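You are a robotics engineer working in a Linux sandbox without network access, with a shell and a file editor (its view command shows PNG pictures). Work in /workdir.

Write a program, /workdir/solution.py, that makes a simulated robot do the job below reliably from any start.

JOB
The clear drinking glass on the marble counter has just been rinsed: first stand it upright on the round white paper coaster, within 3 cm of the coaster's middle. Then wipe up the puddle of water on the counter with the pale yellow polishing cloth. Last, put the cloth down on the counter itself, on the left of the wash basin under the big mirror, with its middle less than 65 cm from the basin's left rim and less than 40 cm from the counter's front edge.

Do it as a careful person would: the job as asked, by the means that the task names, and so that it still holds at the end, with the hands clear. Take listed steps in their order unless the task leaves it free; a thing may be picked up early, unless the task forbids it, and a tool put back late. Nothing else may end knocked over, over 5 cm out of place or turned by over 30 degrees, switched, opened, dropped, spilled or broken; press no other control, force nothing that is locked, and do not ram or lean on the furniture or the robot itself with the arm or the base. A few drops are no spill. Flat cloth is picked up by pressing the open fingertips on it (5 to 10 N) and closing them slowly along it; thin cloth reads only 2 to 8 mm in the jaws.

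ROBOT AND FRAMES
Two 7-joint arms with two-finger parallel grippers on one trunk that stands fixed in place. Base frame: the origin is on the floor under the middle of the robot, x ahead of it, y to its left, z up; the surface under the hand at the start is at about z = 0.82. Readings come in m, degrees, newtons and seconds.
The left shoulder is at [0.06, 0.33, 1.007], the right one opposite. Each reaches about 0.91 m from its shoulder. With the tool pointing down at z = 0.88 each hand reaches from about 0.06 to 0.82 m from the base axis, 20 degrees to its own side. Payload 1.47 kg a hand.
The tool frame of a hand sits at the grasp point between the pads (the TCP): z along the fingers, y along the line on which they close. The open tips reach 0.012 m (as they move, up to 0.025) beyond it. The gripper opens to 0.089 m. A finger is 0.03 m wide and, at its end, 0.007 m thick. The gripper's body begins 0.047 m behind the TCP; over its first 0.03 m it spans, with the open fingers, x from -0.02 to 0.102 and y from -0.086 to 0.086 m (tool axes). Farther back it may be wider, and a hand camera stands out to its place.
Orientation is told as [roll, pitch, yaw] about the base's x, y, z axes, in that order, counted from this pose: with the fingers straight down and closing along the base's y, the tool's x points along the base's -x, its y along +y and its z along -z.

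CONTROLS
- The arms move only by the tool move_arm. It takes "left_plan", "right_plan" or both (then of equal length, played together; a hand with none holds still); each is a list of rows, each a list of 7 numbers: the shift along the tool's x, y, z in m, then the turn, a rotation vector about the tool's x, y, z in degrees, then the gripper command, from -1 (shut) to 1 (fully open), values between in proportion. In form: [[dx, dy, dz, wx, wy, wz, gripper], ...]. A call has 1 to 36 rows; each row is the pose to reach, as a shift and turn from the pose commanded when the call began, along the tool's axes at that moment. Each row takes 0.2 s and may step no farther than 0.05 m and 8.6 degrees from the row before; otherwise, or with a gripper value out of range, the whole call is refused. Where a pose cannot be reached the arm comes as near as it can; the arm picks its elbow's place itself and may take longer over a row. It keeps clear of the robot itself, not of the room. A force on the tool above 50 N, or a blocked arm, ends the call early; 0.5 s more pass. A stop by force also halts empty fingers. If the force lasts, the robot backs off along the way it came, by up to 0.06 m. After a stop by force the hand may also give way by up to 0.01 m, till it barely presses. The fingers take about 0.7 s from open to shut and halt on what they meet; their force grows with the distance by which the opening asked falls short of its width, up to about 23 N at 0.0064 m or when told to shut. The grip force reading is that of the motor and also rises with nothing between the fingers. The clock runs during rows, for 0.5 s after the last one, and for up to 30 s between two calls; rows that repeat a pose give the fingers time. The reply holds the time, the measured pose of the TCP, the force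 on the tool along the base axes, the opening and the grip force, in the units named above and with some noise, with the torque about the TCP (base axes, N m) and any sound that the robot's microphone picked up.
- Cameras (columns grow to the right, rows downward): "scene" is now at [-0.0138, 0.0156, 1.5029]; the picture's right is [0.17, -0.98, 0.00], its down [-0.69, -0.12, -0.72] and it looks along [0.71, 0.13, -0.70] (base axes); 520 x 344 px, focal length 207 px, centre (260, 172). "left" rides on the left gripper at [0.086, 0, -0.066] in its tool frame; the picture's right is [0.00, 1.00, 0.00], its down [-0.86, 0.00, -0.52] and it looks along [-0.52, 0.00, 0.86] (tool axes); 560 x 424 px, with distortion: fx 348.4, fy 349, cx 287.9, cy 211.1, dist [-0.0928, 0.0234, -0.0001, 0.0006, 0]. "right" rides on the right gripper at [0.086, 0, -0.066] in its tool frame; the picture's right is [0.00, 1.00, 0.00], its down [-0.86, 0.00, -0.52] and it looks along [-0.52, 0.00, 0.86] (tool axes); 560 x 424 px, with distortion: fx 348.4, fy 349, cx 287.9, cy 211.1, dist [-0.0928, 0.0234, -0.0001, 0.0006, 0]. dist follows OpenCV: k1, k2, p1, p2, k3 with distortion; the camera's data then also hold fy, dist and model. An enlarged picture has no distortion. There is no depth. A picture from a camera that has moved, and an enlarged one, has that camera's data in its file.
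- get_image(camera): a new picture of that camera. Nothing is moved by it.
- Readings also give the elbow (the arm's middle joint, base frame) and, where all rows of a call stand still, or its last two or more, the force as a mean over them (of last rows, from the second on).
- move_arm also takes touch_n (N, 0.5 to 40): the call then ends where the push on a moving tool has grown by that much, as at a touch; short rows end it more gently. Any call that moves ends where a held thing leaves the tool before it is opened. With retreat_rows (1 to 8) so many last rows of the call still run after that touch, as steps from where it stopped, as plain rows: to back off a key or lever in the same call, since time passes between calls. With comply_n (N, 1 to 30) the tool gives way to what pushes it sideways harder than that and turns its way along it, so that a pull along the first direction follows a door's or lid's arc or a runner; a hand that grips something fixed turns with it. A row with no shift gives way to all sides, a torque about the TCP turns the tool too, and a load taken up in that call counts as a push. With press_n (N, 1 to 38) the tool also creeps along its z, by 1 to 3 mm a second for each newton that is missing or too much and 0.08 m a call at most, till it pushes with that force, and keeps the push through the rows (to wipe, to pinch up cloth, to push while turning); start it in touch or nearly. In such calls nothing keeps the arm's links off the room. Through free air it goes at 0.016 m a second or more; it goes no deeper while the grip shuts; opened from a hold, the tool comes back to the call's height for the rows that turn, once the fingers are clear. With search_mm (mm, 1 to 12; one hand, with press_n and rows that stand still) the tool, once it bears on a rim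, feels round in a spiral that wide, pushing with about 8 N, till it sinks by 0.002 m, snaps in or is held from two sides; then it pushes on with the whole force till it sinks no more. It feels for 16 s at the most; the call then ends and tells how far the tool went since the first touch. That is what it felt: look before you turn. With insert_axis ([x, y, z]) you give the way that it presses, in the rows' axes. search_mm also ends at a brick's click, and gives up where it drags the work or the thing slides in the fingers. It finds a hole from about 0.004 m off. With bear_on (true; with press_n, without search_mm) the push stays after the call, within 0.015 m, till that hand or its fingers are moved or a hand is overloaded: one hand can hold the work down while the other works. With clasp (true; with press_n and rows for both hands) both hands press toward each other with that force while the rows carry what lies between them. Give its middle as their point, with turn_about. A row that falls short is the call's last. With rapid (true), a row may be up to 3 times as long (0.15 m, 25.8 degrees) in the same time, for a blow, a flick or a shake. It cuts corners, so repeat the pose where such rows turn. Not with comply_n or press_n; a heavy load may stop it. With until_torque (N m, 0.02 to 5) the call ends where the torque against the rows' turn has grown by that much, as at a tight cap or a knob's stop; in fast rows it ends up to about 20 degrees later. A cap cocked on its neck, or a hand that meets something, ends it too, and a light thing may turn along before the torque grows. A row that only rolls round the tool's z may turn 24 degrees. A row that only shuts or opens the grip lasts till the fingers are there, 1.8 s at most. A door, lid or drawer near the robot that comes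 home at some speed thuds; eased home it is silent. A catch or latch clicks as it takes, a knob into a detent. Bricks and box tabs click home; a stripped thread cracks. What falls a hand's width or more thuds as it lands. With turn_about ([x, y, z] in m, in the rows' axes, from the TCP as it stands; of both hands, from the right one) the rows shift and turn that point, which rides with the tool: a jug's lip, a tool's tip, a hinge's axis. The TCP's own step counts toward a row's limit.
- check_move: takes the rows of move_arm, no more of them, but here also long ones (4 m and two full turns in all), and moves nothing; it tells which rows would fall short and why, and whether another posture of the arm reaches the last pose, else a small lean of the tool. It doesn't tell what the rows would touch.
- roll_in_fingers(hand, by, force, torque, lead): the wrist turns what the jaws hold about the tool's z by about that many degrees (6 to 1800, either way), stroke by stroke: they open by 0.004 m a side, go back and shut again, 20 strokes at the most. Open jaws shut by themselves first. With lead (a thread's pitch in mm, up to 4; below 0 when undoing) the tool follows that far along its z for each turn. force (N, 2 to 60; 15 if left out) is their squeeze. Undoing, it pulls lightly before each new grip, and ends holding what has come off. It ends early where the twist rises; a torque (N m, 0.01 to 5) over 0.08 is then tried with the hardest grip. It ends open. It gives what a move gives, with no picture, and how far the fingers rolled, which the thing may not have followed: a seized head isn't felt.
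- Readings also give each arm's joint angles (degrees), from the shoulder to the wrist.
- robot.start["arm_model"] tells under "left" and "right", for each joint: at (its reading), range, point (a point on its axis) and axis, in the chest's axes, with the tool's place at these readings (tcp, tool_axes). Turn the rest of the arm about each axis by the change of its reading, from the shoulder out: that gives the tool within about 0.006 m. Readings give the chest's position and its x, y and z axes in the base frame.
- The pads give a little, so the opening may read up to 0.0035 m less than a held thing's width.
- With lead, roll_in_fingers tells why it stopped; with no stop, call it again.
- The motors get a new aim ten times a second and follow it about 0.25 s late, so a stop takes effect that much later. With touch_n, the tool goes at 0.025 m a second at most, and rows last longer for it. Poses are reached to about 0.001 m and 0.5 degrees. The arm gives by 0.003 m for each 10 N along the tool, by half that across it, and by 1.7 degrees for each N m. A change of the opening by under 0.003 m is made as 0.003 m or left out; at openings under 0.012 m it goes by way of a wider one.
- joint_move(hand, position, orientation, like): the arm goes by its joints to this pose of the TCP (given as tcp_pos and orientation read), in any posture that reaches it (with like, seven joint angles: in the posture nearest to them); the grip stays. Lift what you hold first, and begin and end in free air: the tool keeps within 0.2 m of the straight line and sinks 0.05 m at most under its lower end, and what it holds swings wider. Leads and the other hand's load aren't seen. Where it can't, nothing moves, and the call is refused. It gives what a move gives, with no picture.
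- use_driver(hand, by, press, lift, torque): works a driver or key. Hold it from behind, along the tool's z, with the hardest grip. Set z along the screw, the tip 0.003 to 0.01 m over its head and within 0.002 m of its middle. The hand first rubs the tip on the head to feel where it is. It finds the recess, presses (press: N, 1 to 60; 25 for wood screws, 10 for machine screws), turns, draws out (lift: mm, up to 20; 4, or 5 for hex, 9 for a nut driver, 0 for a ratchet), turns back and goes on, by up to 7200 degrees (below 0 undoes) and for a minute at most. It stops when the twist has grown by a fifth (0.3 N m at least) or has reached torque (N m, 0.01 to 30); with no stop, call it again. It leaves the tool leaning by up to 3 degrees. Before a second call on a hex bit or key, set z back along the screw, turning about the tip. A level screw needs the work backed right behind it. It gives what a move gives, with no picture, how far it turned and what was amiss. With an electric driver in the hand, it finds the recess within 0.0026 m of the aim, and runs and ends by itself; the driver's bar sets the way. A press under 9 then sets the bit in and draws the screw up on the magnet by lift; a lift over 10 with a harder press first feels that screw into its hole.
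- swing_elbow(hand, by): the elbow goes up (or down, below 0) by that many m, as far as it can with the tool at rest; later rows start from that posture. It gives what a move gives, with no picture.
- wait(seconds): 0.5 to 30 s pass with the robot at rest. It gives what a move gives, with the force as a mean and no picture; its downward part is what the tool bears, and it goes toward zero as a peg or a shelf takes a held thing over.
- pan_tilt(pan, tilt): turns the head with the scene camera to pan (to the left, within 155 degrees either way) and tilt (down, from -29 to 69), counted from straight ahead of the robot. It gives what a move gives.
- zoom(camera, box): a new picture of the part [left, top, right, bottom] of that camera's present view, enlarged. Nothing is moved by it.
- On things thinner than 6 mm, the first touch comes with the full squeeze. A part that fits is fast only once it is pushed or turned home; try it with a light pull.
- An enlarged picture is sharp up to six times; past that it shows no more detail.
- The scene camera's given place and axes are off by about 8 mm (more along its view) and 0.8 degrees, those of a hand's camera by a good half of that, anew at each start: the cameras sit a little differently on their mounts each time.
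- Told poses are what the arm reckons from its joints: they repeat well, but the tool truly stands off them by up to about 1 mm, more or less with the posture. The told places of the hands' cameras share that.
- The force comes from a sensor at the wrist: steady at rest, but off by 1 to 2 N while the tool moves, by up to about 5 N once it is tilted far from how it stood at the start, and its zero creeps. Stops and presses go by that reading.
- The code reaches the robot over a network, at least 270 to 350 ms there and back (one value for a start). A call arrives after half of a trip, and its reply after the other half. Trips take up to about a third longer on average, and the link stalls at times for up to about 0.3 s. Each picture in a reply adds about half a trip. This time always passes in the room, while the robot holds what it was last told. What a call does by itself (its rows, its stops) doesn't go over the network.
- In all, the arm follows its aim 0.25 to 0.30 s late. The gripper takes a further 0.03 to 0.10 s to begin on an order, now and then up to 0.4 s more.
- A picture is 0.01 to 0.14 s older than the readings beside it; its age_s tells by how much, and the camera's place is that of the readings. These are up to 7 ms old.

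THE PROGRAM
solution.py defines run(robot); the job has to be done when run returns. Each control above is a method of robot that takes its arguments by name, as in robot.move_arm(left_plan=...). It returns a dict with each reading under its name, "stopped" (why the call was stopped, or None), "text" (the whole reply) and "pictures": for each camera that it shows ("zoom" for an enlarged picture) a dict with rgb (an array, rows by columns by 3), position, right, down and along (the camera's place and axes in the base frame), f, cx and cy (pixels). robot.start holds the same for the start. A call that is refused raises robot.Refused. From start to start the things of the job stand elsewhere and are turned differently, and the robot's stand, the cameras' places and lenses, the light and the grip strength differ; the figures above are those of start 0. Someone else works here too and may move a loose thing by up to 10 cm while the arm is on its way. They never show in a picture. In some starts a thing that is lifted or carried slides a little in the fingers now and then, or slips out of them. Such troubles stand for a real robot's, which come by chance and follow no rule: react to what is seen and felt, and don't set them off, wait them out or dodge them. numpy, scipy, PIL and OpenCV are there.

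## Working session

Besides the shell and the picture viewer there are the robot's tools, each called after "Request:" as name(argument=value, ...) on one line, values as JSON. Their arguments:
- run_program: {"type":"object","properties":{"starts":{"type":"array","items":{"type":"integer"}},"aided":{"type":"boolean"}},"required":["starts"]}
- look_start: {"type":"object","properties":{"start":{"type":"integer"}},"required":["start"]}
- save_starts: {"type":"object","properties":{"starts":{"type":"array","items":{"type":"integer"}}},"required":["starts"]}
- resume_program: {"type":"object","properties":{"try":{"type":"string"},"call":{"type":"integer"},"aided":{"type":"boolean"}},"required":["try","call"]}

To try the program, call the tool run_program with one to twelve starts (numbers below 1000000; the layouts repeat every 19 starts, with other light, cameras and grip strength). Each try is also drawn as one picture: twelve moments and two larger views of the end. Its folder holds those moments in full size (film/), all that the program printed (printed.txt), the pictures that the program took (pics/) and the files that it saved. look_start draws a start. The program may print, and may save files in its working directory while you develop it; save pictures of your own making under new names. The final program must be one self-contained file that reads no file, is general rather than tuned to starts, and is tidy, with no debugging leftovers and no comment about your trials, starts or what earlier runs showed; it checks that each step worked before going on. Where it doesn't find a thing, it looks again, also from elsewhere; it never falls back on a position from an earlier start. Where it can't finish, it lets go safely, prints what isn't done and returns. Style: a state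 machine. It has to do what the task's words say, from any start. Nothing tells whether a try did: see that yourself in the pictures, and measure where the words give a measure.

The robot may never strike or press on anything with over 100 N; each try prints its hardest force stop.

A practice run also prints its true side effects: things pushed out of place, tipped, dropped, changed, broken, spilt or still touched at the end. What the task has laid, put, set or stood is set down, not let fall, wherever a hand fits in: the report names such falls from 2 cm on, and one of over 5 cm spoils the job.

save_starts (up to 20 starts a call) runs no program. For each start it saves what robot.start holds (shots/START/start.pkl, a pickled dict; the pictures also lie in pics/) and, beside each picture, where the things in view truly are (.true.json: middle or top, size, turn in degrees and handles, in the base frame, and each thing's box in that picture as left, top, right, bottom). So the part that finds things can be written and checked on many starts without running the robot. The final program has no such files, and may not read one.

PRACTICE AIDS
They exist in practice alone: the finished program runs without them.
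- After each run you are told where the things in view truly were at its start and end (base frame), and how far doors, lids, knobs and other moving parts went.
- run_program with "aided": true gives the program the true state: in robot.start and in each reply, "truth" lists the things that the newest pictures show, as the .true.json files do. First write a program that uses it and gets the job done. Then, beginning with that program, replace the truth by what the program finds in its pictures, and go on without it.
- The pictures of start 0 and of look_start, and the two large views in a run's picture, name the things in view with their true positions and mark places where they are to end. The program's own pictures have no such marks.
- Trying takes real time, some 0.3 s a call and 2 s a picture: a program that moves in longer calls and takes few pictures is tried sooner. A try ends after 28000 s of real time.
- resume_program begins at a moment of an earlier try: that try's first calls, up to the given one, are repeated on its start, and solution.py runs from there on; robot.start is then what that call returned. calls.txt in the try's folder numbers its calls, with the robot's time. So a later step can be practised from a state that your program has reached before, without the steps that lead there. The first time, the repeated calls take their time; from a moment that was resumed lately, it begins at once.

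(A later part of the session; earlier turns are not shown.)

View /workdir/tmp/dry.png

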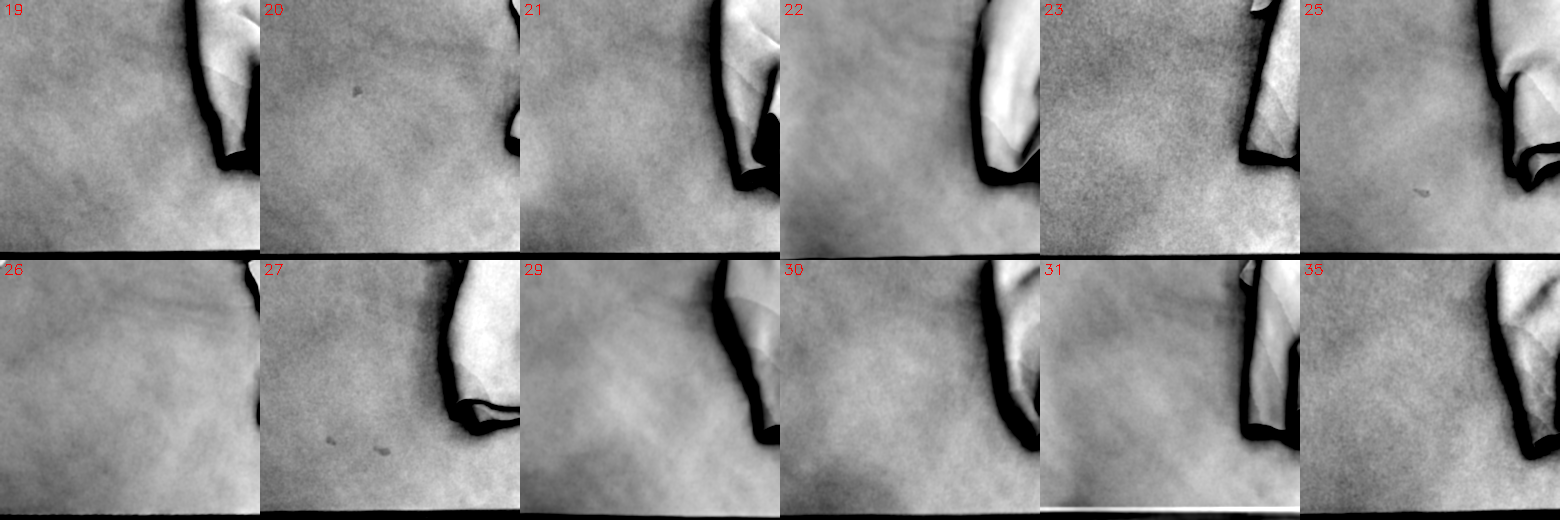

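```bash
cd /workdir && cat build.sh && cat src/dev.py && cat -n src/a_vision.py
```

```text
cd /workdir; if [ "$1" = final ]; then cat src/a_vision.py src/b_job.py > solution.py; else cat src/a_vision.py src/b_job.py src/dev.py > solution.py; fi; python3 -c "import solution"; wc -l solution.py


_run = run
def run(robot):
    log = open("trace.txt", "w", buffering=1)
    class Proxy:
        def __getattr__(self, k):
            f = getattr(robot, k)
            if k not in ("move_arm", "wait"): return f
            def g(**kw):
                r = f(**kw)
                for h in ("left", "right"):
                    if h + "_plan" in kw:
                        extra = [l for l in r["text"].split("\n") if not (l.startswith(("left_", "right_", "chest", "head", "time")) or "joints allow" in l)]
                        print("  ", r["time"], h, len(kw[h + "_plan"]), {a: b for a, b in kw.items() if "plan" not in a} or "", r[h + "_tcp_pos"], "F", r[h + "_ft_force"], "op", r[h + "_opening"], r[h + "_grip_force"], "q", [round(q) for q in r[h + "_joint angles"]], " ".join(extra)[:150], file=log)
                return r
            return g
    job = Job(Proxy())
    class V(Counter):
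        def __setitem__(s, k, v):
            print(k, "glass", job.glass, "coaster", job.coaster, "cloth", job.cloth_spot, file=log); super().__setitem__(k, v)
    job.visits = V()
    np.set_printoptions(precision=3, suppress=True)
    job.run()
     1	"""Stand the glass on the coaster, wipe up the puddle, and lay the cloth beside the basin.
     2	
     3	Lengths are in metres in the base frame, angles in degrees. Pictures are resampled to
     4	level planes (a Plan), where round things are round and have their true size. A "tone" is
     5	a pixel's logarithmic (brightness, green - red, blue - green), so that the difference of
     6	two tones depends neither on the light nor on a camera's colour cast.
     7	"""
     8	from collections import Counter, namedtuple
     9	
    10	import cv2
    11	import numpy as np
    12	from scipy import ndimage
    13	from scipy.spatial.transform import Rotation
    14	
    15	COUNTER_Z = 0.82
    16	COASTER_RADIUS = 0.05
    17	GLASS_RIM_Z = 0.908
    18	# The circles of the standing glass: height, radius and weight in the match.
    19	GLASS_RINGS = ((GLASS_RIM_Z, 0.043, 1.0), (0.826, 0.039, 0.7), (0.830, 0.027, 0.7),
    20	               (0.850, 0.041, 0.5))
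    21	WATER_TONE = np.array([-0.125, 0.045])      # brightness and green - red against dry marble
    22	
    23	Worktop = namedtuple("Worktop", "edge rim basin_front marble")
    24	
    25	
    26	# ---------------------------------------------------------------- pictures
    27	
    28	def project(picture, points):
    29	    """Pixel coordinates of base-frame points."""
    30	    offset = np.asarray(points, np.float32) - np.float32(picture["position"])
    31	    depth = np.maximum(offset @ np.float32(picture["along"]), 1e-3)
    32	    x = offset @ np.float32(picture["right"]) / depth
    33	    y = offset @ np.float32(picture["down"]) / depth
    34	    if picture.get("dist") is not None:
    35	        k1, k2, p1, p2, k3 = map(float, picture["dist"])
    36	        r2 = np.minimum(x * x + y * y, 2.0)
    37	        radial = 1 + r2 * (k1 + r2 * (k2 + r2 * k3))
    38	        x, y = (x * radial + 2 * p1 * x * y + p2 * (r2 + 2 * x * x),
    39	                y * radial + p1 * (r2 + 2 * y * y) + 2 * p2 * x * y)
    40	    return np.stack([picture["cx"] + picture["f"] * x,
    41	                     picture["cy"] + picture.get("fy", picture["f"]) * y], -1)
    42	
    43	
    44	def blur(image, sigma):
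    45	    return cv2.GaussianBlur(np.float32(image), (0, 0), sigma)
    46	
    47	
    48	def correlate(image, kernel):
    49	    return cv2.filter2D(np.float32(image), -1, np.float32(kernel), borderType=cv2.BORDER_CONSTANT)
    50	
    51	
    52	def grow(mask, cells):
    53	    disc = cv2.getStructuringElement(cv2.MORPH_ELLIPSE, (2 * cells + 1, 2 * cells + 1))
    54	    return cv2.dilate(np.uint8(mask), disc) > 0
    55	
    56	
    57	def shrink(mask, cells):
    58	    return ~grow(~mask, cells)
    59	
    60	
    61	def largest_blob(mask):
    62	    labels, count = ndimage.label(mask)
    63	    if not count:
    64	        return mask
    65	    return ndimage.binary_fill_holes(labels == 1 + np.argmax(np.bincount(labels.ravel())[1:]))
    66	
    67	
    68	class Plan:
    69	    """A level raster: rows run along x, columns along y."""
    70	
    71	    def __init__(self, x0, x1, y0, y1, cell):
    72	        self.cell = cell
    73	        self.x, self.y = np.meshgrid(np.arange(x0, x1, cell), np.arange(y0, y1, cell),
    74	                                     indexing="ij")
    75	
    76	    @classmethod
    77	    def around(cls, point, half, cell=0.001):
    78	        return cls(point[0] - half, point[0] + half, point[1] - half, point[1] + half, cell)
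    79	
    80	    def distance(self, point):
    81	        return np.hypot(self.x - point[0], self.y - point[1])
    82	
    83	    def points(self, mask):
    84	        return np.column_stack([self.x[mask], self.y[mask]])
    85	
    86	    def area(self, mask):
    87	        return mask.sum() * self.cell ** 2
    88	
    89	    def peak(self, score):
    90	        index = np.unravel_index(np.argmax(score), score.shape)
    91	        return np.array([self.x[index], self.y[index]]), float(score[index])
    92	
    93	    def view(self, pictures, z):
    94	        """The tones on the plane at height z, each from the first picture that shows it."""
    95	        points = np.dstack([self.x, self.y, np.full_like(self.x, z)])
    96	        rgb = np.zeros(points.shape, np.float32)
    97	        seen = np.zeros(self.x.shape, bool)
    98	        for picture in pictures:
    99	            u, v = np.moveaxis(np.float32(project(picture, points) - 0.5), -1, 0)
   100	            image = np.float32(picture["rgb"])
   101	            new = ~seen & (u > 1) & (v > 1) & (u < image.shape[1] - 2) & (v < image.shape[0] - 2)
   102	            pixels_per_cell = picture["f"] * self.cell / (picture["position"][2] - z)
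   103	            if pixels_per_cell > 1.3:
   104	                image = blur(image, 0.4 * pixels_per_cell)
   105	            rgb[new] = cv2.remap(image, u, v, cv2.INTER_LINEAR)[new]
   106	            seen |= new
   107	        red, green, blue = np.moveaxis(np.log(rgb + 4), -1, 0)
   108	        return np.dstack([(red + green + blue) / 3, green - red, blue - green]), seen
   109	
   110	    def in_front_of(self, picture, z, centre, radius):
   111	        """The cells at height z through which the camera sees a disc on the counter."""
   112	        camera = np.asarray(picture["position"])
   113	        scale = (camera[2] - z) / (camera[2] - COUNTER_Z)
   114	        return self.distance(camera[:2] + (centre - camera[:2]) * scale) < radius * scale
   115	
   116	
   117	# ---------------------------------------------------------------- the counter
   118	
   119	def is_marble(tone):
   120	    """Pale stone, given tones relative to the marble's."""
   121	    return (tone[..., 0] > -0.6) & (np.abs(tone[..., 1]) < 0.12) & (tone[..., 2] > -0.2)
   122	
   123	
   124	def steepest_rise(profile, places, width=12):
   125	    """Where a profile steps up the most, and by how much."""
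   126	    step = np.convolve(profile, np.r_[np.ones(width), -np.ones(width)] / width, "valid")
   127	    best = int(np.argmax(step))
   128	    return float(places[best + width]), float(step[best])
   129	
   130	
   131	def find_worktop(pictures):
   132	    """The counter's front edge, the basin's left and front rims, and the marble's tone."""
   133	    plan = Plan(0.15, 0.85, -0.70, 0.30, 0.002)
   134	    xs, ys = plan.x[:, 0], plan.y[0]
   135	    tone, seen = plan.view(pictures, COUNTER_Z)
   136	    marble = np.median(tone[(plan.distance((0.5, 0.0)) < 0.2) & seen], axis=0)
   137	    tone = tone - marble
   138	    cabinet = (is_marble(tone)[:, np.abs(ys) < 0.2].mean(axis=1) < 0.5) & (xs < 0.5)
   139	    if not cabinet.any():
   140	        return None
   141	    edge = float(xs[cabinet].max()) + 0.02      # the slab's front face shows below its edge
   142	    blue = tone[..., 2]                         # the basin is less blue than the marble
   143	    across = np.median(blue[(xs > edge + 0.16) & (xs < edge + 0.36)], axis=0)
   144	    beside = (ys > -0.52) & (ys < -0.1)
   145	    rim, contrast = steepest_rise(across[beside], ys[beside])
   146	    if contrast < 0.02:
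   147	        return None
   148	    along = np.median(blue[:, (ys > rim - 0.16) & (ys < rim - 0.03)], axis=1)
   149	    front = (xs > edge + 0.03) & (xs < edge + 0.25)
   150	    return Worktop(edge, rim, steepest_rise(-along[front], xs[front])[0], marble)
   151	
   152	
   153	def on_worktop(plan, worktop):
   154	    """The cells where something can stand."""
   155	    basin = (plan.y < worktop.rim) & (plan.x > worktop.basin_front)
   156	    return (plan.x > worktop.edge) & (plan.x < worktop.edge + 0.48) & ~basin
   157	
   158	
   159	# ---------------------------------------------------------------- glass and coaster
   160	
   161	def usable_cells(tone, seen):
   162	    """The seen cells, without the dark fingers and what lies right beside them."""
   163	    if not seen.any():
   164	        return seen
   165	    return shrink(seen & (tone[..., 0] > np.percentile(tone[seen, 0], 70) - 1.0), 4)
   166	
   167	
   168	def ring_kernel(radius, width):
   169	    """A thin ring of sum one (radius and width in cells), and its cells' bearings."""
   170	    reach = int(radius + 4 * width)
   171	    x, y = np.mgrid[-reach:reach + 1, -reach:reach + 1]
   172	    ring = np.exp(-0.5 * ((np.hypot(x, y) - radius) / width) ** 2)
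   173	    return ring / ring.sum(), np.arctan2(y, x)
   174	
   175	
   176	def ring_match(light, usable, radius):
   177	    """How well fine lines, however faint, follow a circle about each cell (up to 1)."""
   178	    if not usable.any():
   179	        return np.zeros(light.shape)
   180	    gx, gy = np.gradient(blur(light, 0.9) - blur(light, 1.8))
   181	    energy = gx * gx + gy * gy
   182	    weight = usable / (energy + 0.7 * np.median(energy[usable]) + 1e-9)
   183	    ring, bearing = ring_kernel(radius, 1.3)
   184	    match = (correlate((gx * gx - gy * gy) * weight, ring * np.cos(2 * bearing))
   185	             + correlate(2 * gx * gy * weight, ring * np.sin(2 * bearing)))
   186	    return np.maximum(match, 0)
   187	
   188	
   189	def find_coaster(pictures, plan, allowed, least):
   190	    """The coaster's middle: a sharp circle that is bluer inside than the marble outside."""
   191	    tone, seen = plan.view(pictures, COUNTER_Z)
   192	    usable = usable_cells(tone, seen)
   193	    if not usable.any():
   194	        return None
   195	    radius = COASTER_RADIUS / plan.cell
   196	    gx, gy = np.gradient(blur(tone[..., 1] + tone[..., 2], 1.5))
   197	    slope = np.hypot(gx, gy)
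   198	    weight = usable / (slope + 2 * np.median(slope[usable]) + 1e-9)
   199	    ring, bearing = ring_kernel(radius, 1.5)
   200	    bluer = -(correlate(gx * weight, ring * np.cos(bearing))
   201	              + correlate(gy * weight, ring * np.sin(bearing)))
   202	    score = np.sqrt(np.maximum(bluer, 0) * ring_match(tone[..., 0], usable, radius))
   203	    middle, best = plan.peak(score * allowed)
   204	    return middle if best > least else None
   205	
   206	
   207	def glass_candidates(pictures, plan, allowed, coaster):
   208	    """The three best places for the upright glass, as (middle, score), best first.
   209	
   210	    Each circle of the glass is matched at its own height and counts by how much of it is
   211	    in view. The coaster is blanked out, since its circles resemble those of the glass.
   212	    """
   213	    total = weights = 0.0
   214	    for z, radius, weight in GLASS_RINGS:
   215	        tone, seen = plan.view(pictures, z)
   216	        usable = usable_cells(tone, seen)
   217	        if coaster is not None:
   218	            usable &= ~plan.in_front_of(pictures[0], z, coaster, COASTER_RADIUS + 0.006)
   219	        visible = correlate(usable, ring_kernel(radius / plan.cell, 1.3)[0]).clip(0, 1)
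   220	        match = ring_match(tone[..., 0], usable, radius / plan.cell) / np.maximum(visible, 0.7)
   221	        total = total + weight * visible * np.log(match + 0.02)
   222	        weights = weights + weight * visible
   223	    in_view = weights / sum(ring[2] for ring in GLASS_RINGS)
   224	    score = (np.exp(total / (weights + 1e-6)) - 0.02) * np.sqrt(in_view) * allowed
   225	    candidates = []
   226	    for _ in range(3):
   227	        candidates.append(plan.peak(score))
   228	        score = score * (plan.distance(candidates[-1][0]) > 0.03)
   229	    return candidates
   230	
   231	
   232	# ---------------------------------------------------------------- water and cloth
   233	
   234	def wet_cells(pictures, plan):
   235	    """Where the marble is darker and greener than round about, as it is under water."""
   236	    tone, seen = plan.view(pictures, COUNTER_Z)
   237	    tone = blur(tone - np.median(tone[seen], axis=0), 1.2)
   238	    stone = shrink(is_marble(tone) & seen, 2)
   239	    coarse = (tone[..., :2] * stone[..., None])[::4, ::4]
   240	    dry = cv2.resize(ndimage.median_filter(coarse, size=(23, 23, 1)), seen.shape[::-1])
   241	    water = (tone[..., :2] - dry) / WATER_TONE
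   242	    wet = stone & (water.min(axis=2) > 0.3) & (water.mean(axis=2) > 0.5)
   243	    return grow(shrink(wet, 1), 1)
   244	
   245	
   246	def find_puddle(pictures, plan, allowed):
   247	    """The points that the largest wet patch covers."""
   248	    puddle = largest_blob(wet_cells(pictures, plan) & allowed)
   249	    return plan.points(puddle) if plan.area(puddle) > 0.0015 else None
   250	
   251	
   252	def outline_left(before, after, plan, allowed):
   253	    """The share of the puddle's outline that still shows, seen from the same place."""
   254	    puddle = largest_blob(wet_cells(before, plan) & allowed)
   255	    outline = grow(puddle, 3) & ~shrink(puddle, 3)
   256	    lights = [plan.view(pictures, COUNTER_Z)[0][..., 0] for pictures in (before, after)]
   257	    old, new = [(blur(light, 0.7) - blur(light, 2.0))[outline] for light in lights]
   258	    return float(old @ new / (old @ old + 1e-9))
   259	
   260	
   261	def cloth_cells(pictures, plan, z, marble):
   262	    """The largest pale yellow patch on the plane at height z, and the cells in view."""
   263	    tone, seen = plan.view(pictures, z)
   264	    light, green, blue = np.moveaxis(blur(tone - marble, 0.8), -1, 0)
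   265	    seen &= light > -1.3
   266	    yellow = seen & (1.5 * green - blue > 0.14) & (green > -0.08) & (green < 0.2) & (blue < -0.03)
   267	    return largest_blob(grow(shrink(yellow, 2), 2)), seen
   268	
   269	
   270	def cloth_height(first, second, plan):
   271	    """The height at which two views, each (pictures, marble), agree best, and how well."""
   272	    agreement = []
   273	    heights = COUNTER_Z + np.arange(0.005, 0.16, 0.01)
   274	    for z in heights:
   275	        (one, seen_one), (two, seen_two) = [cloth_cells(pictures, plan, z, marble)
   276	                                            for pictures, marble in (first, second)]
   277	        both = seen_one & seen_two
   278	        agreement.append((one & two & both).sum() / max(((one | two) & both).sum(), 1))
   279	    return float(heights[np.argmax(agreement)]), float(max(agreement))
   280	
   281	
   282	def pinch_spot(plan, cloth):
   283	    """Where to pinch: just behind a flat cloth's near edge, or in the middle of a heap."""
   284	    if plan.area(cloth) < 0.028:
   285	        return plan.peak(blur(ndimage.distance_transform_edt(cloth), 2))[0]
   286	    y = plan.y[cloth].mean()
   287	    return np.array([plan.x[cloth & (np.abs(plan.y - y) < 0.03)].min() + 0.045, y])
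```

```bash
cd /workdir && cat -n src/b_job.py | sed -n 1,330p
```

```text
     1	
     2	
     3	# ---------------------------------------------------------------- arms
     4	
     5	ROW_TIME = 0.2
     6	TURN_SPEED = 40.0
     7	CLEAR_Z = 0.97                              # the fingertips pass over the glass and the box
     8	CAMERA_PLACE = np.array([0.086, 0.0, -0.066])
     9	CAMERA_AXIS = np.array([-0.52, 0.0, 0.854])
    10	VIEW_TILTS = (31, 38, 45, 52)               # at the first, the hand camera looks straight down
    11	FINGERS_DOWN = np.diag([1.0, -1.0, -1.0])
    12	
    13	
    14	class Interrupted(Exception):
    15	    """A step did not go as planned."""
    16	
    17	
    18	def tool_axes(heading, tilt, roll=0.0):
    19	    """The tool's axes: its camera side faces heading, and the fingers lean that way by tilt."""
    20	    return Rotation.from_euler("ZYX", [heading, -tilt, roll], degrees=True).as_matrix() @ FINGERS_DOWN
    21	
    22	
    23	def direction(heading):
    24	    return np.array([np.cos(np.radians(heading)), np.sin(np.radians(heading))])
    25	
    26	
    27	def bearing(start, end):
    28	    return float(np.degrees(np.arctan2(end[1] - start[1], end[0] - start[0])))
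    29	
    30	
    31	def apart(one, other):
    32	    return float(np.hypot(one[0] - other[0], one[1] - other[1]))
    33	
    34	
    35	def at(point, z):
    36	    return np.array([point[0], point[1], z])
    37	
    38	
    39	class Arm:
    40	    """One arm, moved to poses in the base frame; angles are (heading, tilt, roll)."""
    41	
    42	    def __init__(self, robot, name, side):
    43	        self.robot, self.name, self.side = robot, name, side
    44	        self.shoulder = np.array([0.06, side * 0.33, 1.007])
    45	        self.rest = np.array([0.30, side * 0.67, 1.13]), np.array([side * 55.0, 0.0, 0.0])
    46	        self.reply = robot.start
    47	        self.grip = 1.0
    48	
    49	    def reading(self, key):
    50	        return np.array(self.reply[f"{self.name}_{key}"])
    51	
    52	    @property
    53	    def position(self):
    54	        return self.reading("tcp_pos")
    55	
    56	    @property
    57	    def axes(self):
    58	        turn = Rotation.from_euler("xyz", self.reading("orientation"), degrees=True)
    59	        return turn.as_matrix() @ np.diag([-1.0, 1.0, -1.0])
    60	
    61	    @property
    62	    def angles(self):
    63	        return Rotation.from_matrix(self.axes @ FINGERS_DOWN).as_euler("ZYX", degrees=True) * [1, -1, 1]
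    64	
    65	    @property
    66	    def upward_force(self):
    67	        return float(self.reading("ft_force")[2])
    68	
    69	    @property
    70	    def holds_something(self):
    71	        return 0.0012 < self.reading("opening") < 0.03
    72	
    73	    def facing(self, point, tilt):
    74	        return np.array([bearing(self.shoulder, point), tilt, 0.0])
    75	
    76	    def reach_margin(self, position, angles):
    77	        """How far the wrist stays inside its range at this pose; below zero, it is outside."""
    78	        wrist = (position - 0.247 * tool_axes(*angles)[:, 2]
    79	                 - 0.076 * tool_axes(*self.facing(position, angles[1]))[:, 0])
    80	        stretch = np.linalg.norm(wrist - self.shoulder)
    81	        return min(0.635 - stretch, stretch - 0.2)
    82	
    83	    def rows(self, poses):
    84	        """Rows of move_arm for a list of (position, angles, grip)."""
    85	        origin, axes = self.position, self.axes
    86	        return [[*map(float, axes.T @ (position - origin)),
    87	                 *map(float, Rotation.from_matrix(axes.T @ tool_axes(*angles)).as_rotvec(degrees=True)),
    88	                 float(grip)] for position, angles, grip in poses]
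    89	
    90	    def follow(self, poses, **options):
    91	        """Run through the poses. Tells whether a touch that was asked for ended the move."""
    92	        for first in range(0, len(poses), 36):
    93	            part = poses[first:first + 36]
    94	            self.reply = self.robot.move_arm(**{f"{self.name}_plan": self.rows(part)}, **options)
    95	            self.grip = part[-1][2]
    96	            if self.reply["stopped"]:
    97	                if "touch_n" in options:
    98	                    return True
    99	                raise Interrupted(self.reply["stopped"])
   100	        return False
   101	
   102	    def move(self, position=None, angles=None, grip=None, speed=0.2, rows=1, hold=0, **options):
   103	        """Go in a straight line; what is left out stays as it is."""
   104	        start = np.r_[self.position, self.angles, self.grip]
   105	        end = np.r_[start[:3] if position is None else position,
   106	                    start[3:6] if angles is None else angles,
   107	                    self.grip if grip is None else grip]
   108	        seconds = max(np.linalg.norm((end - start)[:3]) / speed,
   109	                      np.abs(end - start)[3:6].sum() / TURN_SPEED)
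   110	        line = np.linspace(start, end, max(rows, int(np.ceil(seconds / ROW_TIME))) + 1)[1:]
   111	        return self.follow([(p[:3], p[3:6], p[6]) for p in [*line, *[end] * hold]], **options)
   112	
   113	    def rise(self, z):
   114	        if self.position[2] < z - 0.01:
   115	            self.move(at(self.position, z), speed=0.1)
   116	
   117	    def park(self):
   118	        if np.linalg.norm(self.position - self.rest[0]) > 0.03:
   119	            self.rise(CLEAR_Z)
   120	            self.move(*self.rest, grip=1.0)
   121	
   122	    def unfolding(self):
   123	        """Rows from the start pose to the rest pose, turning away from the last joint's limit."""
   124	        position, angles = self.rest
   125	        way = -np.sign(self.reading("joint angles")[6]) * self.side
   126	        start = np.r_[self.position, self.angles]
   127	        start[3] = angles[0] - way * ((way * (angles[0] - start[3])) % 360)
   128	        line = np.linspace(start, np.r_[position, angles], 35)[1:]
   129	        return self.rows([(p[:3], p[3:], 1.0) for p in line])
   130	
   131	    def picture(self):
   132	        return self.robot.get_image(camera=self.name)["pictures"][self.name]
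   133	
   134	    def view_pose(self, point, height):
   135	        """A pose with the camera aimed at the point from that height, as steeply as can be."""
   136	        for tilt in VIEW_TILTS:
   137	            angles = self.facing(point, tilt)
   138	            axes = tool_axes(*angles)
   139	            along = axes @ CAMERA_AXIS
   140	            position = point + along * height / along[2] - axes @ CAMERA_PLACE
   141	            if np.linalg.norm(position - self.shoulder) < 0.5 or self.reach_margin(position, angles) > 0:
   142	                break
   143	        return position, angles
   144	
   145	    def look_at(self, point, height):
   146	        self.move(*self.view_pose(point, height), grip=1.0)
   147	        return self.picture()
   148	
   149	    def wall_pinch(self, glass, tilt, raised=0.0):
   150	        """The pose with one finger inside the glass and one outside, as deep as the hand allows."""
   151	        angles = self.facing(glass, tilt)
   152	        depth = min(0.03, direction(tilt) @ [0.047, -0.02] - 0.01)
   153	        return at(glass + 0.04 * direction(angles[0] + 90), GLASS_RIM_Z - depth + raised), angles
   154	
   155	    def pinch_margin(self, glass, tilt):
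   156	        return min(self.reach_margin(*self.wall_pinch(glass, tilt, raised)) for raised in (0, 0.08))
   157	
   158	
   159	# ---------------------------------------------------------------- the job
   160	
   161	GLASS = "stand the glass on the coaster"
   162	PUDDLE = "wipe up the puddle"
   163	CLOTH = "put the cloth down left of the basin"
   164	
   165	HEAD_POSES = ((0, 52), (8, 48), (-8, 56))
   166	MOST_VISITS = 8
   167	GLASS_LIFT = 0.025
   168	CENTRED = 0.018                             # the glass's greatest offset that is let stand
   169	CLOTH_HANG = 0.23                           # how far the cloth hangs below the fingers
   170	CLOTH_TRAIL = np.array([0.05, 0.0])         # from the fingers to the middle of the laid cloth
   171	CLOTH_TILT = 30.0
   172	
   173	
   174	class Job:
   175	    """The state machine: each state is a method that returns the next state, or None."""
   176	
   177	    def __init__(self, robot):
   178	        self.robot = robot
   179	        self.left, self.right = Arm(robot, "left", 1), Arm(robot, "right", -1)
   180	        self.arm = self.right               # the arm at work; the other one is parked
   181	        self.todo = [GLASS, PUDDLE, CLOTH]
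   182	        self.visits = Counter()
   183	        self.held = None                    # GLASS or CLOTH while it is in the fingers
   184	        self.head_shift = np.zeros(3)       # puts the head camera in the hands' frame
   185	        self.pictures = []
   186	        self.worktop = self.coaster = self.glass = self.puddle = None
   187	        self.glass_guesses = []
   188	        self.tilt = self.empty_force = None
   189	        self.wet_pictures = self.hand_marble = None
   190	        self.cloth_view = self.cloth_spot = None
   191	
   192	    def run(self):
   193	        state = self.unfold
   194	        while state is not None:
   195	            self.visits[state.__name__] += 1
   196	            if self.visits[state.__name__] > MOST_VISITS:
   197	                print(f"Giving up at {state.__name__}.")
   198	                break
   199	            try:
   200	                state = state()
   201	            except (Interrupted, self.robot.Refused) as trouble:
   202	                print(f"{state.__name__}: {trouble}")
   203	                state = self.recover
   204	        self.withdraw()
   205	        print("Not done: " + "; ".join(self.todo) + "." if self.todo else "All done.")
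   206	
   207	    # ------------------------------------------------------------ shared steps
   208	
   209	    def use(self, arm):
   210	        if arm is not self.arm:
   211	            self.arm.park()
   212	            self.arm = arm
   213	        return arm
   214	
   215	    def look(self, spot, height=0.28):
   216	        """A hand camera's picture of a spot on the counter."""
   217	        point = at(spot, COUNTER_Z)
   218	        if self.arm.view_pose(point, height)[1][1] > VIEW_TILTS[0]:
   219	            self.use(self.left if spot[1] > 0 else self.right)
   220	        return self.arm.look_at(point, height)
   221	
   222	    def search_spots(self):
   223	        """Spots whose views together cover the counter left of the basin."""
   224	        return [np.array([self.worktop.edge + x, self.worktop.rim + y])
   225	                for y in (0.05, 0.3, 0.55, 0.8) for x in (0.12, 0.32)]
   226	
   227	    def turn_head(self, attempt):
   228	        pan, tilt = HEAD_POSES[attempt % len(HEAD_POSES)]
   229	        self.robot.pan_tilt(pan=pan, tilt=tilt)
   230	
   231	    def shifted(self, picture):
   232	        return {**picture, "position": np.asarray(picture["position"]) + self.head_shift}
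   233	
   234	    def close_up(self, whole, xs, ys):
   235	        """An enlarged head picture of a rectangle on the counter."""
   236	        corners = project(whole, [(x, y, COUNTER_Z) for x in xs for y in ys])
   237	        corners = corners.clip(0, whole["rgb"].shape[1::-1])
   238	        box = [int(v) for v in (*corners.min(axis=0), *corners.max(axis=0))]
   239	        return self.shifted(self.robot.zoom(camera="scene", box=box)["pictures"]["zoom"])
   240	
   241	    def overview(self):
   242	        """Park the hand and picture the counter from the head: close-ups, then the whole."""
   243	        self.arm.park()
   244	        whole = self.shifted(self.robot.get_image(camera="scene")["pictures"]["scene"])
   245	        self.pictures = [self.close_up(whole, xs, ys) for xs in ((0.24, 0.62), (0.55, 1.05))
   246	                         for ys in ((-0.2, 0.2), (0.12, 0.5), (-0.5, -0.12))] + [whole]
   247	
   248	    def next_step(self):
   249	        if self.held == CLOTH:
   250	            return self.wipe if PUDDLE in self.todo else self.lay_cloth
   251	        if GLASS in self.todo:
   252	            return self.survey
   253	        if self.puddle is None:
   254	            return self.sight_puddle
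   255	        return self.seek_cloth if CLOTH in self.todo else None
   256	
   257	    # ------------------------------------------------------------ looking round
   258	
   259	    def unfold(self):
   260	        """Take both hands out of the head's view, with their cameras facing outward."""
   261	        self.left.reply = self.right.reply = self.robot.move_arm(
   262	            left_plan=self.left.unfolding(), right_plan=self.right.unfolding())
   263	        return self.survey
   264	
   265	    def survey(self):
   266	        """Find the counter's outline, and roughly the coaster and the glass."""
   267	        self.turn_head(self.visits["survey"] - 1)
   268	        self.overview()
   269	        self.worktop = find_worktop(self.pictures) or self.worktop
   270	        if self.worktop is None:
   271	            return self.survey
   272	        plan = Plan(0.2, 0.9, -0.55, 0.6, 0.001)
   273	        allowed = on_worktop(plan, self.worktop)
   274	        self.coaster = find_coaster(self.pictures, plan, allowed, 0.42)
   275	        candidates = glass_candidates(self.pictures, plan, allowed, self.coaster)
   276	        self.glass_guesses = [middle for middle, _ in candidates]
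   277	        if self.glass is not None and self.head_sees_glass_placed(self.glass):
   278	            self.todo.remove(GLASS)
   279	            return self.next_step()
   280	        if self.coaster is not None:
   281	            self.choose_grasp(self.glass_guesses[0])
   282	        return self.sight_coaster
   283	
   284	    # ------------------------------------------------------------ the glass
   285	
   286	    def choose_grasp(self, glass):
   287	        """Take the arm and the tilt that reach the glass, and if possible the coaster, best."""
   288	        def merit(choice):
   289	            arm, tilt = choice
   290	            here, there = arm.pinch_margin(glass, tilt), arm.pinch_margin(self.coaster, tilt)
   291	            return min(here, there, 0.04) - 0.0005 * tilt - (here < 0) + 0.004 * (arm is self.arm)
   292	
   293	        arm, self.tilt = max(((arm, tilt) for arm in (self.left, self.right)
   294	                              for tilt in (15, 20, 25, 30, 35)), key=merit)
   295	        self.use(arm)
   296	
   297	    def coaster_in(self, picture, spot, least):
   298	        plan = Plan.around(spot, 0.2)
   299	        return find_coaster([picture], plan, on_worktop(plan, self.worktop), least)
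   300	
   301	    def glass_in(self, pictures, spot, radius, coaster):
   302	        """The glass within a radius of the spot, if one place stands out clearly."""
   303	        plan = Plan.around(spot, radius + 0.06)
   304	        allowed = on_worktop(plan, self.worktop) & (plan.distance(spot) < radius)
   305	        (middle, best), (_, second), _ = glass_candidates(pictures, plan, allowed, coaster)
   306	        return middle if best > max(0.1, 1.35 * second) else None
   307	
   308	    def head_sees_glass_placed(self, spot):
   309	        """Whether the last overview shows the glass in the middle of the coaster, at the spot."""
   310	        plan = Plan.around(spot, 0.12)
   311	        coaster = find_coaster(self.pictures, plan, plan.distance(spot) < 0.05, 0.3)
   312	        glass = None if coaster is None else self.glass_in(self.pictures, coaster, 0.08, coaster)
   313	        return glass is not None and apart(glass, coaster) < CENTRED
   314	
   315	    def sight_coaster(self):
   316	        guesses = [] if self.coaster is None else [self.coaster]
   317	        for spot in guesses + self.search_spots():
   318	            found = self.coaster_in(self.look(spot), spot, 0.42)
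   319	            if found is not None:
   320	                self.coaster = found
   321	                return self.sight_glass
   322	        return self.survey
   323	
   324	    def sight_glass(self):
   325	        """Measure the glass from straight above."""
   326	        for spot in self.glass_guesses + self.search_spots():
   327	            found = self.glass_in([self.look(spot)], spot, 0.15, self.coaster)
   328	            if found is not None and apart(found, spot) > 0.04:
   329	                found = self.glass_in([self.look(found)], found, 0.15, self.coaster)
   330	            if found is not None:
```

```bash
cd /workdir && cat -n src/b_job.py | sed -n 330,700p
```

```text
   330	            if found is not None:
   331	                self.glass = found
   332	                self.glass_guesses = [found]
   333	                return self.grasp_glass
   334	        return self.survey
   335	
   336	    def grasp_glass(self):
   337	        """Hover, make sure that the glass is still there, pinch its wall and lift it."""
   338	        self.choose_grasp(self.glass)
   339	        arm = self.arm
   340	        position, angles = arm.wall_pinch(self.glass, self.tilt)
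   341	        if apart(arm.position, position) > 0.15:
   342	            arm.move(at(position, CLEAR_Z + 0.04), angles)
   343	        arm.move(at(position, CLEAR_Z - 0.01), angles, grip=0.1)
   344	        self.empty_force = arm.upward_force
   345	        bare_coaster = self.coaster if apart(self.glass, self.coaster) > 0.06 else None
   346	        found = self.glass_in([arm.picture()], self.glass, 0.14, bare_coaster)
   347	        if found is None or apart(found, self.glass) > 0.015:
   348	            print("The glass is not under the hand; looking again.")
   349	            self.glass_guesses = [self.glass] if found is None else [found, self.glass]
   350	            return self.sight_glass
   351	        position, angles = arm.wall_pinch(found, self.tilt)
   352	        if arm.move(position, angles, speed=0.08, touch_n=5):
   353	            raise Interrupted("a finger met something on its way into the glass")
   354	        self.held = GLASS
   355	        for _ in range(3):
   356	            arm.move(grip=-0.55, rows=3)
   357	            arm.move(grip=-1.0, hold=1)
   358	            if arm.reading("grip_force") > 12:
   359	                break
   360	        if not arm.holds_something:
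   361	            raise Interrupted("the fingers missed the glass")
   362	        arm.move(position + [0, 0, GLASS_LIFT], speed=0.05, hold=1)
   363	        self.glass = found
   364	        self.feel_glass()
   365	        return self.carry_glass
   366	
   367	    def feel_glass(self):
   368	        if not self.arm.holds_something or self.empty_force - self.arm.upward_force < 1.5:
   369	            raise Interrupted("the glass does not hang in the fingers")
   370	
   371	    def carry_glass(self):
   372	        """Carry the glass low, a short way at a time, until the coaster is seen under it."""
   373	        arm = self.arm
   374	        legs = int(np.ceil(apart(self.glass, self.coaster) / 0.12 + 1e-6))
   375	        for spot in np.linspace(self.glass, self.coaster, legs + 1)[1:]:
   376	            if arm.pinch_margin(spot, self.tilt) < -0.01:
   377	                raise Interrupted("the other arm has to take the glass on")
   378	            arm.move(*arm.wall_pinch(spot, self.tilt, GLASS_LIFT), speed=0.1)
   379	            self.glass = spot
   380	            self.feel_glass()
   381	        found = self.coaster_in(arm.picture(), self.coaster, 0.3)
   382	        if found is None:
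   383	            raise Interrupted("the coaster is not under the glass")
   384	        self.coaster = found
   385	        return self.carry_glass if apart(found, self.glass) > 0.008 else self.set_glass
   386	
   387	    def set_glass(self):
   388	        self.let_go()
   389	        return self.check_glass
   390	
   391	    def check_glass(self):
   392	        """See from above that the glass stands in the middle of the coaster."""
   393	        picture = self.look(self.coaster, 0.26)
   394	        found = self.glass_in([picture], self.coaster, 0.09, self.coaster)
   395	        bare = self.coaster_in(picture, self.coaster, 0.5)
   396	        if found is None or (bare is not None and apart(bare, self.coaster) > 0.025):
   397	            print("The hand camera does not show the glass on the coaster; looking again.")
   398	            return self.survey
   399	        self.glass = found
   400	        if apart(found, self.coaster) > CENTRED:
   401	            print("The glass stands off the coaster's middle.")
   402	            return self.grasp_glass
   403	        self.todo.remove(GLASS)
   404	        return self.next_step()
   405	
   406	    # ------------------------------------------------------------ the puddle
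   407	
   408	    def off_glass(self, plan):
   409	        return on_worktop(plan, self.worktop) & (plan.distance(self.glass) > 0.075)
   410	
   411	    def sight_puddle(self):
   412	        """Find the puddle from the head, then from the hand, which also corrects the head."""
   413	        if self.visits["sight_puddle"] > 1:
   414	            self.turn_head(self.visits["sight_puddle"] - 1)
   415	        self.overview()
   416	        plan = Plan(0.2, 0.9, -0.55, 0.6, 0.002)
   417	        from_head = find_puddle(self.pictures, plan, self.off_glass(plan))
   418	        if from_head is None:
   419	            return self.sight_puddle
   420	        spot = from_head.mean(axis=0)
   421	        plan = Plan.around(spot, 0.15, 0.002)
   422	        for aside in ((0, 0), (-0.04, 0.03), (-0.02, -0.05)):
   423	            picture = self.use(self.right).look_at(at(spot + aside, COUNTER_Z), 0.28)
   424	            from_hand = find_puddle([picture], plan, self.off_glass(plan))
   425	            if from_hand is not None and 0.75 < len(from_hand) / len(from_head) < 1.33:
   426	                break
   427	        else:
   428	            return self.sight_puddle
   429	        tone, seen = plan.view([picture], COUNTER_Z)
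   430	        self.hand_marble = np.median(tone[seen], axis=0)
   431	        shift = at(from_hand.mean(axis=0) - spot, 0.0)
   432	        self.head_shift = self.head_shift + shift
   433	        self.pictures = [{**p, "position": p["position"] + shift} for p in self.pictures]
   434	        self.worktop = find_worktop(self.pictures) or self.worktop
   435	        self.wet_pictures = self.pictures
   436	        self.puddle = from_head + shift[:2]
   437	        return self.sight_cloth
   438	
   439	    def stroke_path(self, heading):
   440	        """Lanes to and fro over the puddle, starting and ending away from the glass."""
   441	        frame = np.array([direction(heading), direction(heading + 90)])
   442	        (near, low), (far, high) = np.percentile(self.puddle @ frame.T, [0, 100], axis=0)
   443	        near, far = near + 0.005, far + 0.015
   444	        lanes = np.linspace(low + 0.02, high - 0.02, max(int((high - low) / 0.03), 2))
   445	        path = []
   446	        for index, lane in enumerate(lanes):
   447	            path += [np.array([end, lane]) @ frame for end in ((far, near), (near, far))[index % 2]]
   448	        return [self.glass + (point - self.glass) * max(1, 0.105 / apart(point, self.glass))
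   449	                for point in path]
   450	
   451	    def wipe(self):
   452	        """Lay the cloth on beside the puddle and rub it over, the hand's back to the glass."""
   453	        arm = self.arm
   454	        middle = self.puddle.mean(axis=0)
   455	        outward = bearing(arm.shoulder, middle)
   456	        heading = float(np.clip(bearing(self.glass, middle), outward - 125, outward + 125))
   457	        path = self.stroke_path(heading)
   458	        self.lower_cloth(path[0], heading)
   459	        for points in (path[1:], path[-2::-1]) * 2:
   460	            poses, last = [], arm.position
   461	            for point in points:
   462	                count = int(np.ceil(apart(last, point) / (0.07 * ROW_TIME) + 1e-6))
   463	                line = np.linspace(last, at(point, last[2]), count + 1)[1:]
   464	                poses += [(position, arm.angles, -1.0) for position in line]
   465	                last = line[-1]
   466	            arm.follow(poses, press_n=5)
   467	            self.feel_cloth()
   468	        return self.check_dry
   469	
   470	    def wiped_area(self):
   471	        middle = self.puddle.mean(axis=0)
   472	        plan = Plan.around(middle, 0.14, 0.002)
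   473	        return plan, self.off_glass(plan) & (plan.distance(middle) < 0.09)
   474	
   475	    def check_dry(self):
   476	        """Hold the cloth aside and see from the head that the puddle's outline is gone."""
   477	        self.arm.move(at(self.arm.position, COUNTER_Z + 0.15), speed=0.1)
   478	        self.hang_cloth(self.lay_spot() - CLOTH_TRAIL, 0.0)
   479	        x, y = self.puddle.mean(axis=0)
   480	        after = self.close_up(self.wet_pictures[-1], (x - 0.15, x + 0.15), (y - 0.15, y + 0.15))
   481	        left = outline_left(self.wet_pictures, [after], *self.wiped_area())
   482	        print(f"After wiping, {max(left, 0):.0%} of the puddle's outline shows.")
   483	        if left < 0.06:
   484	            self.todo.remove(PUDDLE)
   485	        return self.next_step()
   486	
   487	    # ------------------------------------------------------------ the cloth
   488	
   489	    def seek_cloth(self):
   490	        self.overview()
   491	        return self.sight_cloth
   492	
   493	    def sight_cloth(self):
   494	        """Find the cloth and the height at which it lies, from two views."""
   495	        arm = self.use(self.right)
   496	        top = COUNTER_Z + 0.11
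   497	        plan = Plan(0.15, 1.1, -0.6, 0.55, 0.003)
   498	        first = self.pictures, self.worktop.marble
   499	        spots = self.search_spots()
   500	        while True:
   501	            cloth = cloth_cells(first[0], plan, top, first[1])[0]
   502	            if plan.area(cloth) > 0.003:
   503	                break
   504	            if not spots:
   505	                return self.seek_cloth
   506	            first = [arm.look_at(at(spots.pop(0), top), 0.27)], self.hand_marble
   507	        spot = pinch_spot(plan, cloth)
   508	        self.cloth_view = [arm.look_at(at(spot, top), 0.27)], self.hand_marble
   509	        plan = Plan.around(spot, 0.3, 0.003)
   510	        z, agreement = cloth_height(first, self.cloth_view, plan)
   511	        if agreement < 0.5:
   512	            print("The two views of the cloth disagree; looking again.")
   513	            return self.seek_cloth
   514	        cloth = cloth_cells(self.cloth_view[0], plan, z, self.hand_marble)[0]
   515	        self.cloth_spot = at(pinch_spot(plan, cloth), z)
   516	        return self.pinch_cloth
   517	
   518	    def pinch_cloth(self):
   519	        """Press the open fingertips on the cloth, close them slowly, and lift it."""
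   520	        arm, spot = self.arm, self.cloth_spot
   521	        angles = np.array([0.3 * bearing(arm.shoulder, spot), CLOTH_TILT, 0.0])
   522	        while arm.reach_margin(spot + [0, 0, 0.03], angles) < 0 and angles[1] < 45:
   523	            angles[1] += 5
   524	        arm.move(at(spot, max(spot[2] + 0.06, CLEAR_Z)), angles, grip=1.0)
   525	        z, agreement = cloth_height(self.cloth_view, ([arm.picture()], self.hand_marble),
   526	                                    Plan.around(spot, 0.2, 0.003))
   527	        if agreement < 0.75 or abs(z - spot[2]) > 0.035:
   528	            print("The cloth is not under the hand; looking again.")
   529	            return self.seek_cloth
   530	        if not arm.move(at(spot, max(spot[2] - 0.04, COUNTER_Z)), speed=0.05, touch_n=4):
   531	            raise Interrupted("the fingers did not come down on the cloth")
   532	        self.held = CLOTH
   533	        arm.move(rows=4, press_n=7)
   534	        arm.move(grip=-0.65, rows=17, press_n=7)
   535	        arm.move(grip=-1.0, hold=1)
   536	        self.feel_cloth()
   537	        lifted = arm.position + [0, 0, CLOTH_HANG - 0.01]
   538	        while arm.reach_margin(lifted, angles) < 0.005 and apart(lifted, arm.shoulder) > 0.5:
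   539	            lifted[:2] -= 0.01 * direction(bearing(arm.shoulder, lifted))
   540	        arm.move(lifted, speed=0.1)
   541	        self.feel_cloth()
   542	        return self.next_step()
   543	
   544	    def feel_cloth(self):
   545	        if not self.arm.holds_something:
   546	            raise Interrupted("the cloth is not in the fingers")
   547	
   548	    def hang_cloth(self, point, heading):
   549	        """Bring the hanging cloth to where lowering it to the point begins."""
   550	        self.arm.move(at(point + 0.075 * direction(heading), COUNTER_Z + CLOTH_HANG),
   551	                      [heading, 0.0, 0.0], speed=0.15)
   552	        self.feel_cloth()
   553	
   554	    def lower_cloth(self, point, heading):
   555	        """Lower the cloth on a slant, so that it trails out flat, until the fingers bear on it."""
   556	        self.hang_cloth(point, heading)
   557	        self.arm.move(at(point, COUNTER_Z + 0.06), speed=0.1)
   558	        touched = self.arm.move(at(point, COUNTER_Z), speed=0.05, touch_n=3)
   559	        self.feel_cloth()
   560	        if not touched:
   561	            raise Interrupted("the counter was not felt under the cloth")
   562	
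   563	    def lay_spot(self):
   564	        """A free place for the cloth's middle, as near to the basin as leaves it room."""
   565	        spots = [np.array([self.worktop.edge + 0.2, self.worktop.rim + y])
   566	                 for y in (0.18, 0.15, 0.3, 0.4, 0.5)]
   567	        return max(spots, key=lambda spot: min(apart(spot, self.glass), 0.2))
   568	
   569	    def lay_cloth(self):
   570	        self.lower_cloth(self.lay_spot() - CLOTH_TRAIL, 0.0)
   571	        self.let_go()
   572	        return self.check_cloth
   573	
   574	    def check_cloth(self):
   575	        """See that the cloth lies on the counter itself, and where the task wants it."""
   576	        self.overview()
   577	        plan = Plan(0.15, 1.1, -0.6, 0.55, 0.003)
   578	        cloth = cloth_cells(self.pictures, plan, COUNTER_Z + 0.01, self.worktop.marble)[0]
   579	        if plan.area(cloth) < 0.003:
   580	            return self.sight_cloth
   581	        from_edge, from_rim = plan.points(cloth).mean(axis=0) - (self.worktop.edge, self.worktop.rim)
   582	        print(f"The cloth lies {from_rim:.2f} m from the rim and {from_edge:.2f} m from the edge.")
   583	        if not (0.05 < from_rim < 0.6 and 0.05 < from_edge < 0.35
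   584	                and self.off_glass(plan)[cloth].mean() > 0.95):
   585	            return self.sight_cloth
   586	        self.todo.remove(CLOTH)
   587	        return self.review
   588	
   589	    def review(self):
   590	        """With the hands and their shadows gone, see that the first two steps still hold."""
   591	        plan, wiped = self.wiped_area()
   592	        cloth = cloth_cells(self.pictures, plan, COUNTER_Z, self.worktop.marble)[0]
   593	        if plan.area(wet_cells(self.pictures, plan) & wiped & ~grow(cloth, 18)) > 2e-4:
   594	            print("There is still water on the counter.")
   595	            self.todo = [PUDDLE, CLOTH]
   596	        if not self.head_sees_glass_placed(self.glass):
   597	            self.todo.insert(0, GLASS)
   598	            return self.check_glass
   599	        return self.next_step()
   600	
   601	    # ------------------------------------------------------------ letting go
   602	
   603	    def let_go(self):
   604	        """Set down the glass if it is still held, open the fingers, and withdraw upward."""
   605	        arm = self.arm
   606	        if self.held == GLASS and arm.holds_something:
   607	            standing = arm.wall_pinch(self.glass, self.tilt)[0][2]
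   608	            if self.empty_force - arm.upward_force > 1.0:
   609	                arm.move(at(arm.position, standing - 0.012), speed=0.05, touch_n=3)
   610	            arm.move(grip=-0.3, rows=6, hold=2)
   611	        elif self.held == CLOTH:
   612	            arm.move(grip=0.5, rows=8, hold=2)
   613	        self.held = None
   614	        arm.rise(CLEAR_Z)
   615	
   616	    def recover(self):
   617	        """Get the hand clear after an interruption, and take the job up where it stands."""
   618	        self.left.reply = self.right.reply = self.robot.wait(seconds=0.5)
   619	        if self.held == CLOTH and self.arm.holds_something:
   620	            self.arm.rise(COUNTER_Z + CLOTH_HANG)
   621	        else:
   622	            self.let_go()
   623	        return self.next_step()
   624	
   625	    def withdraw(self):
   626	        """End with empty hands, clear of the counter."""
   627	        try:
   628	            if self.held == CLOTH and self.arm.holds_something:
   629	                self.lower_cloth(self.lay_spot() - CLOTH_TRAIL, 0.0)
   630	            self.let_go()
   631	            self.arm.park()
   632	        except (Interrupted, self.robot.Refused) as trouble:
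   633	            print(f"The hand could not withdraw fully: {trouble}")
   634	
   635	
   636	def run(robot):
   637	    Job(robot).run()
```

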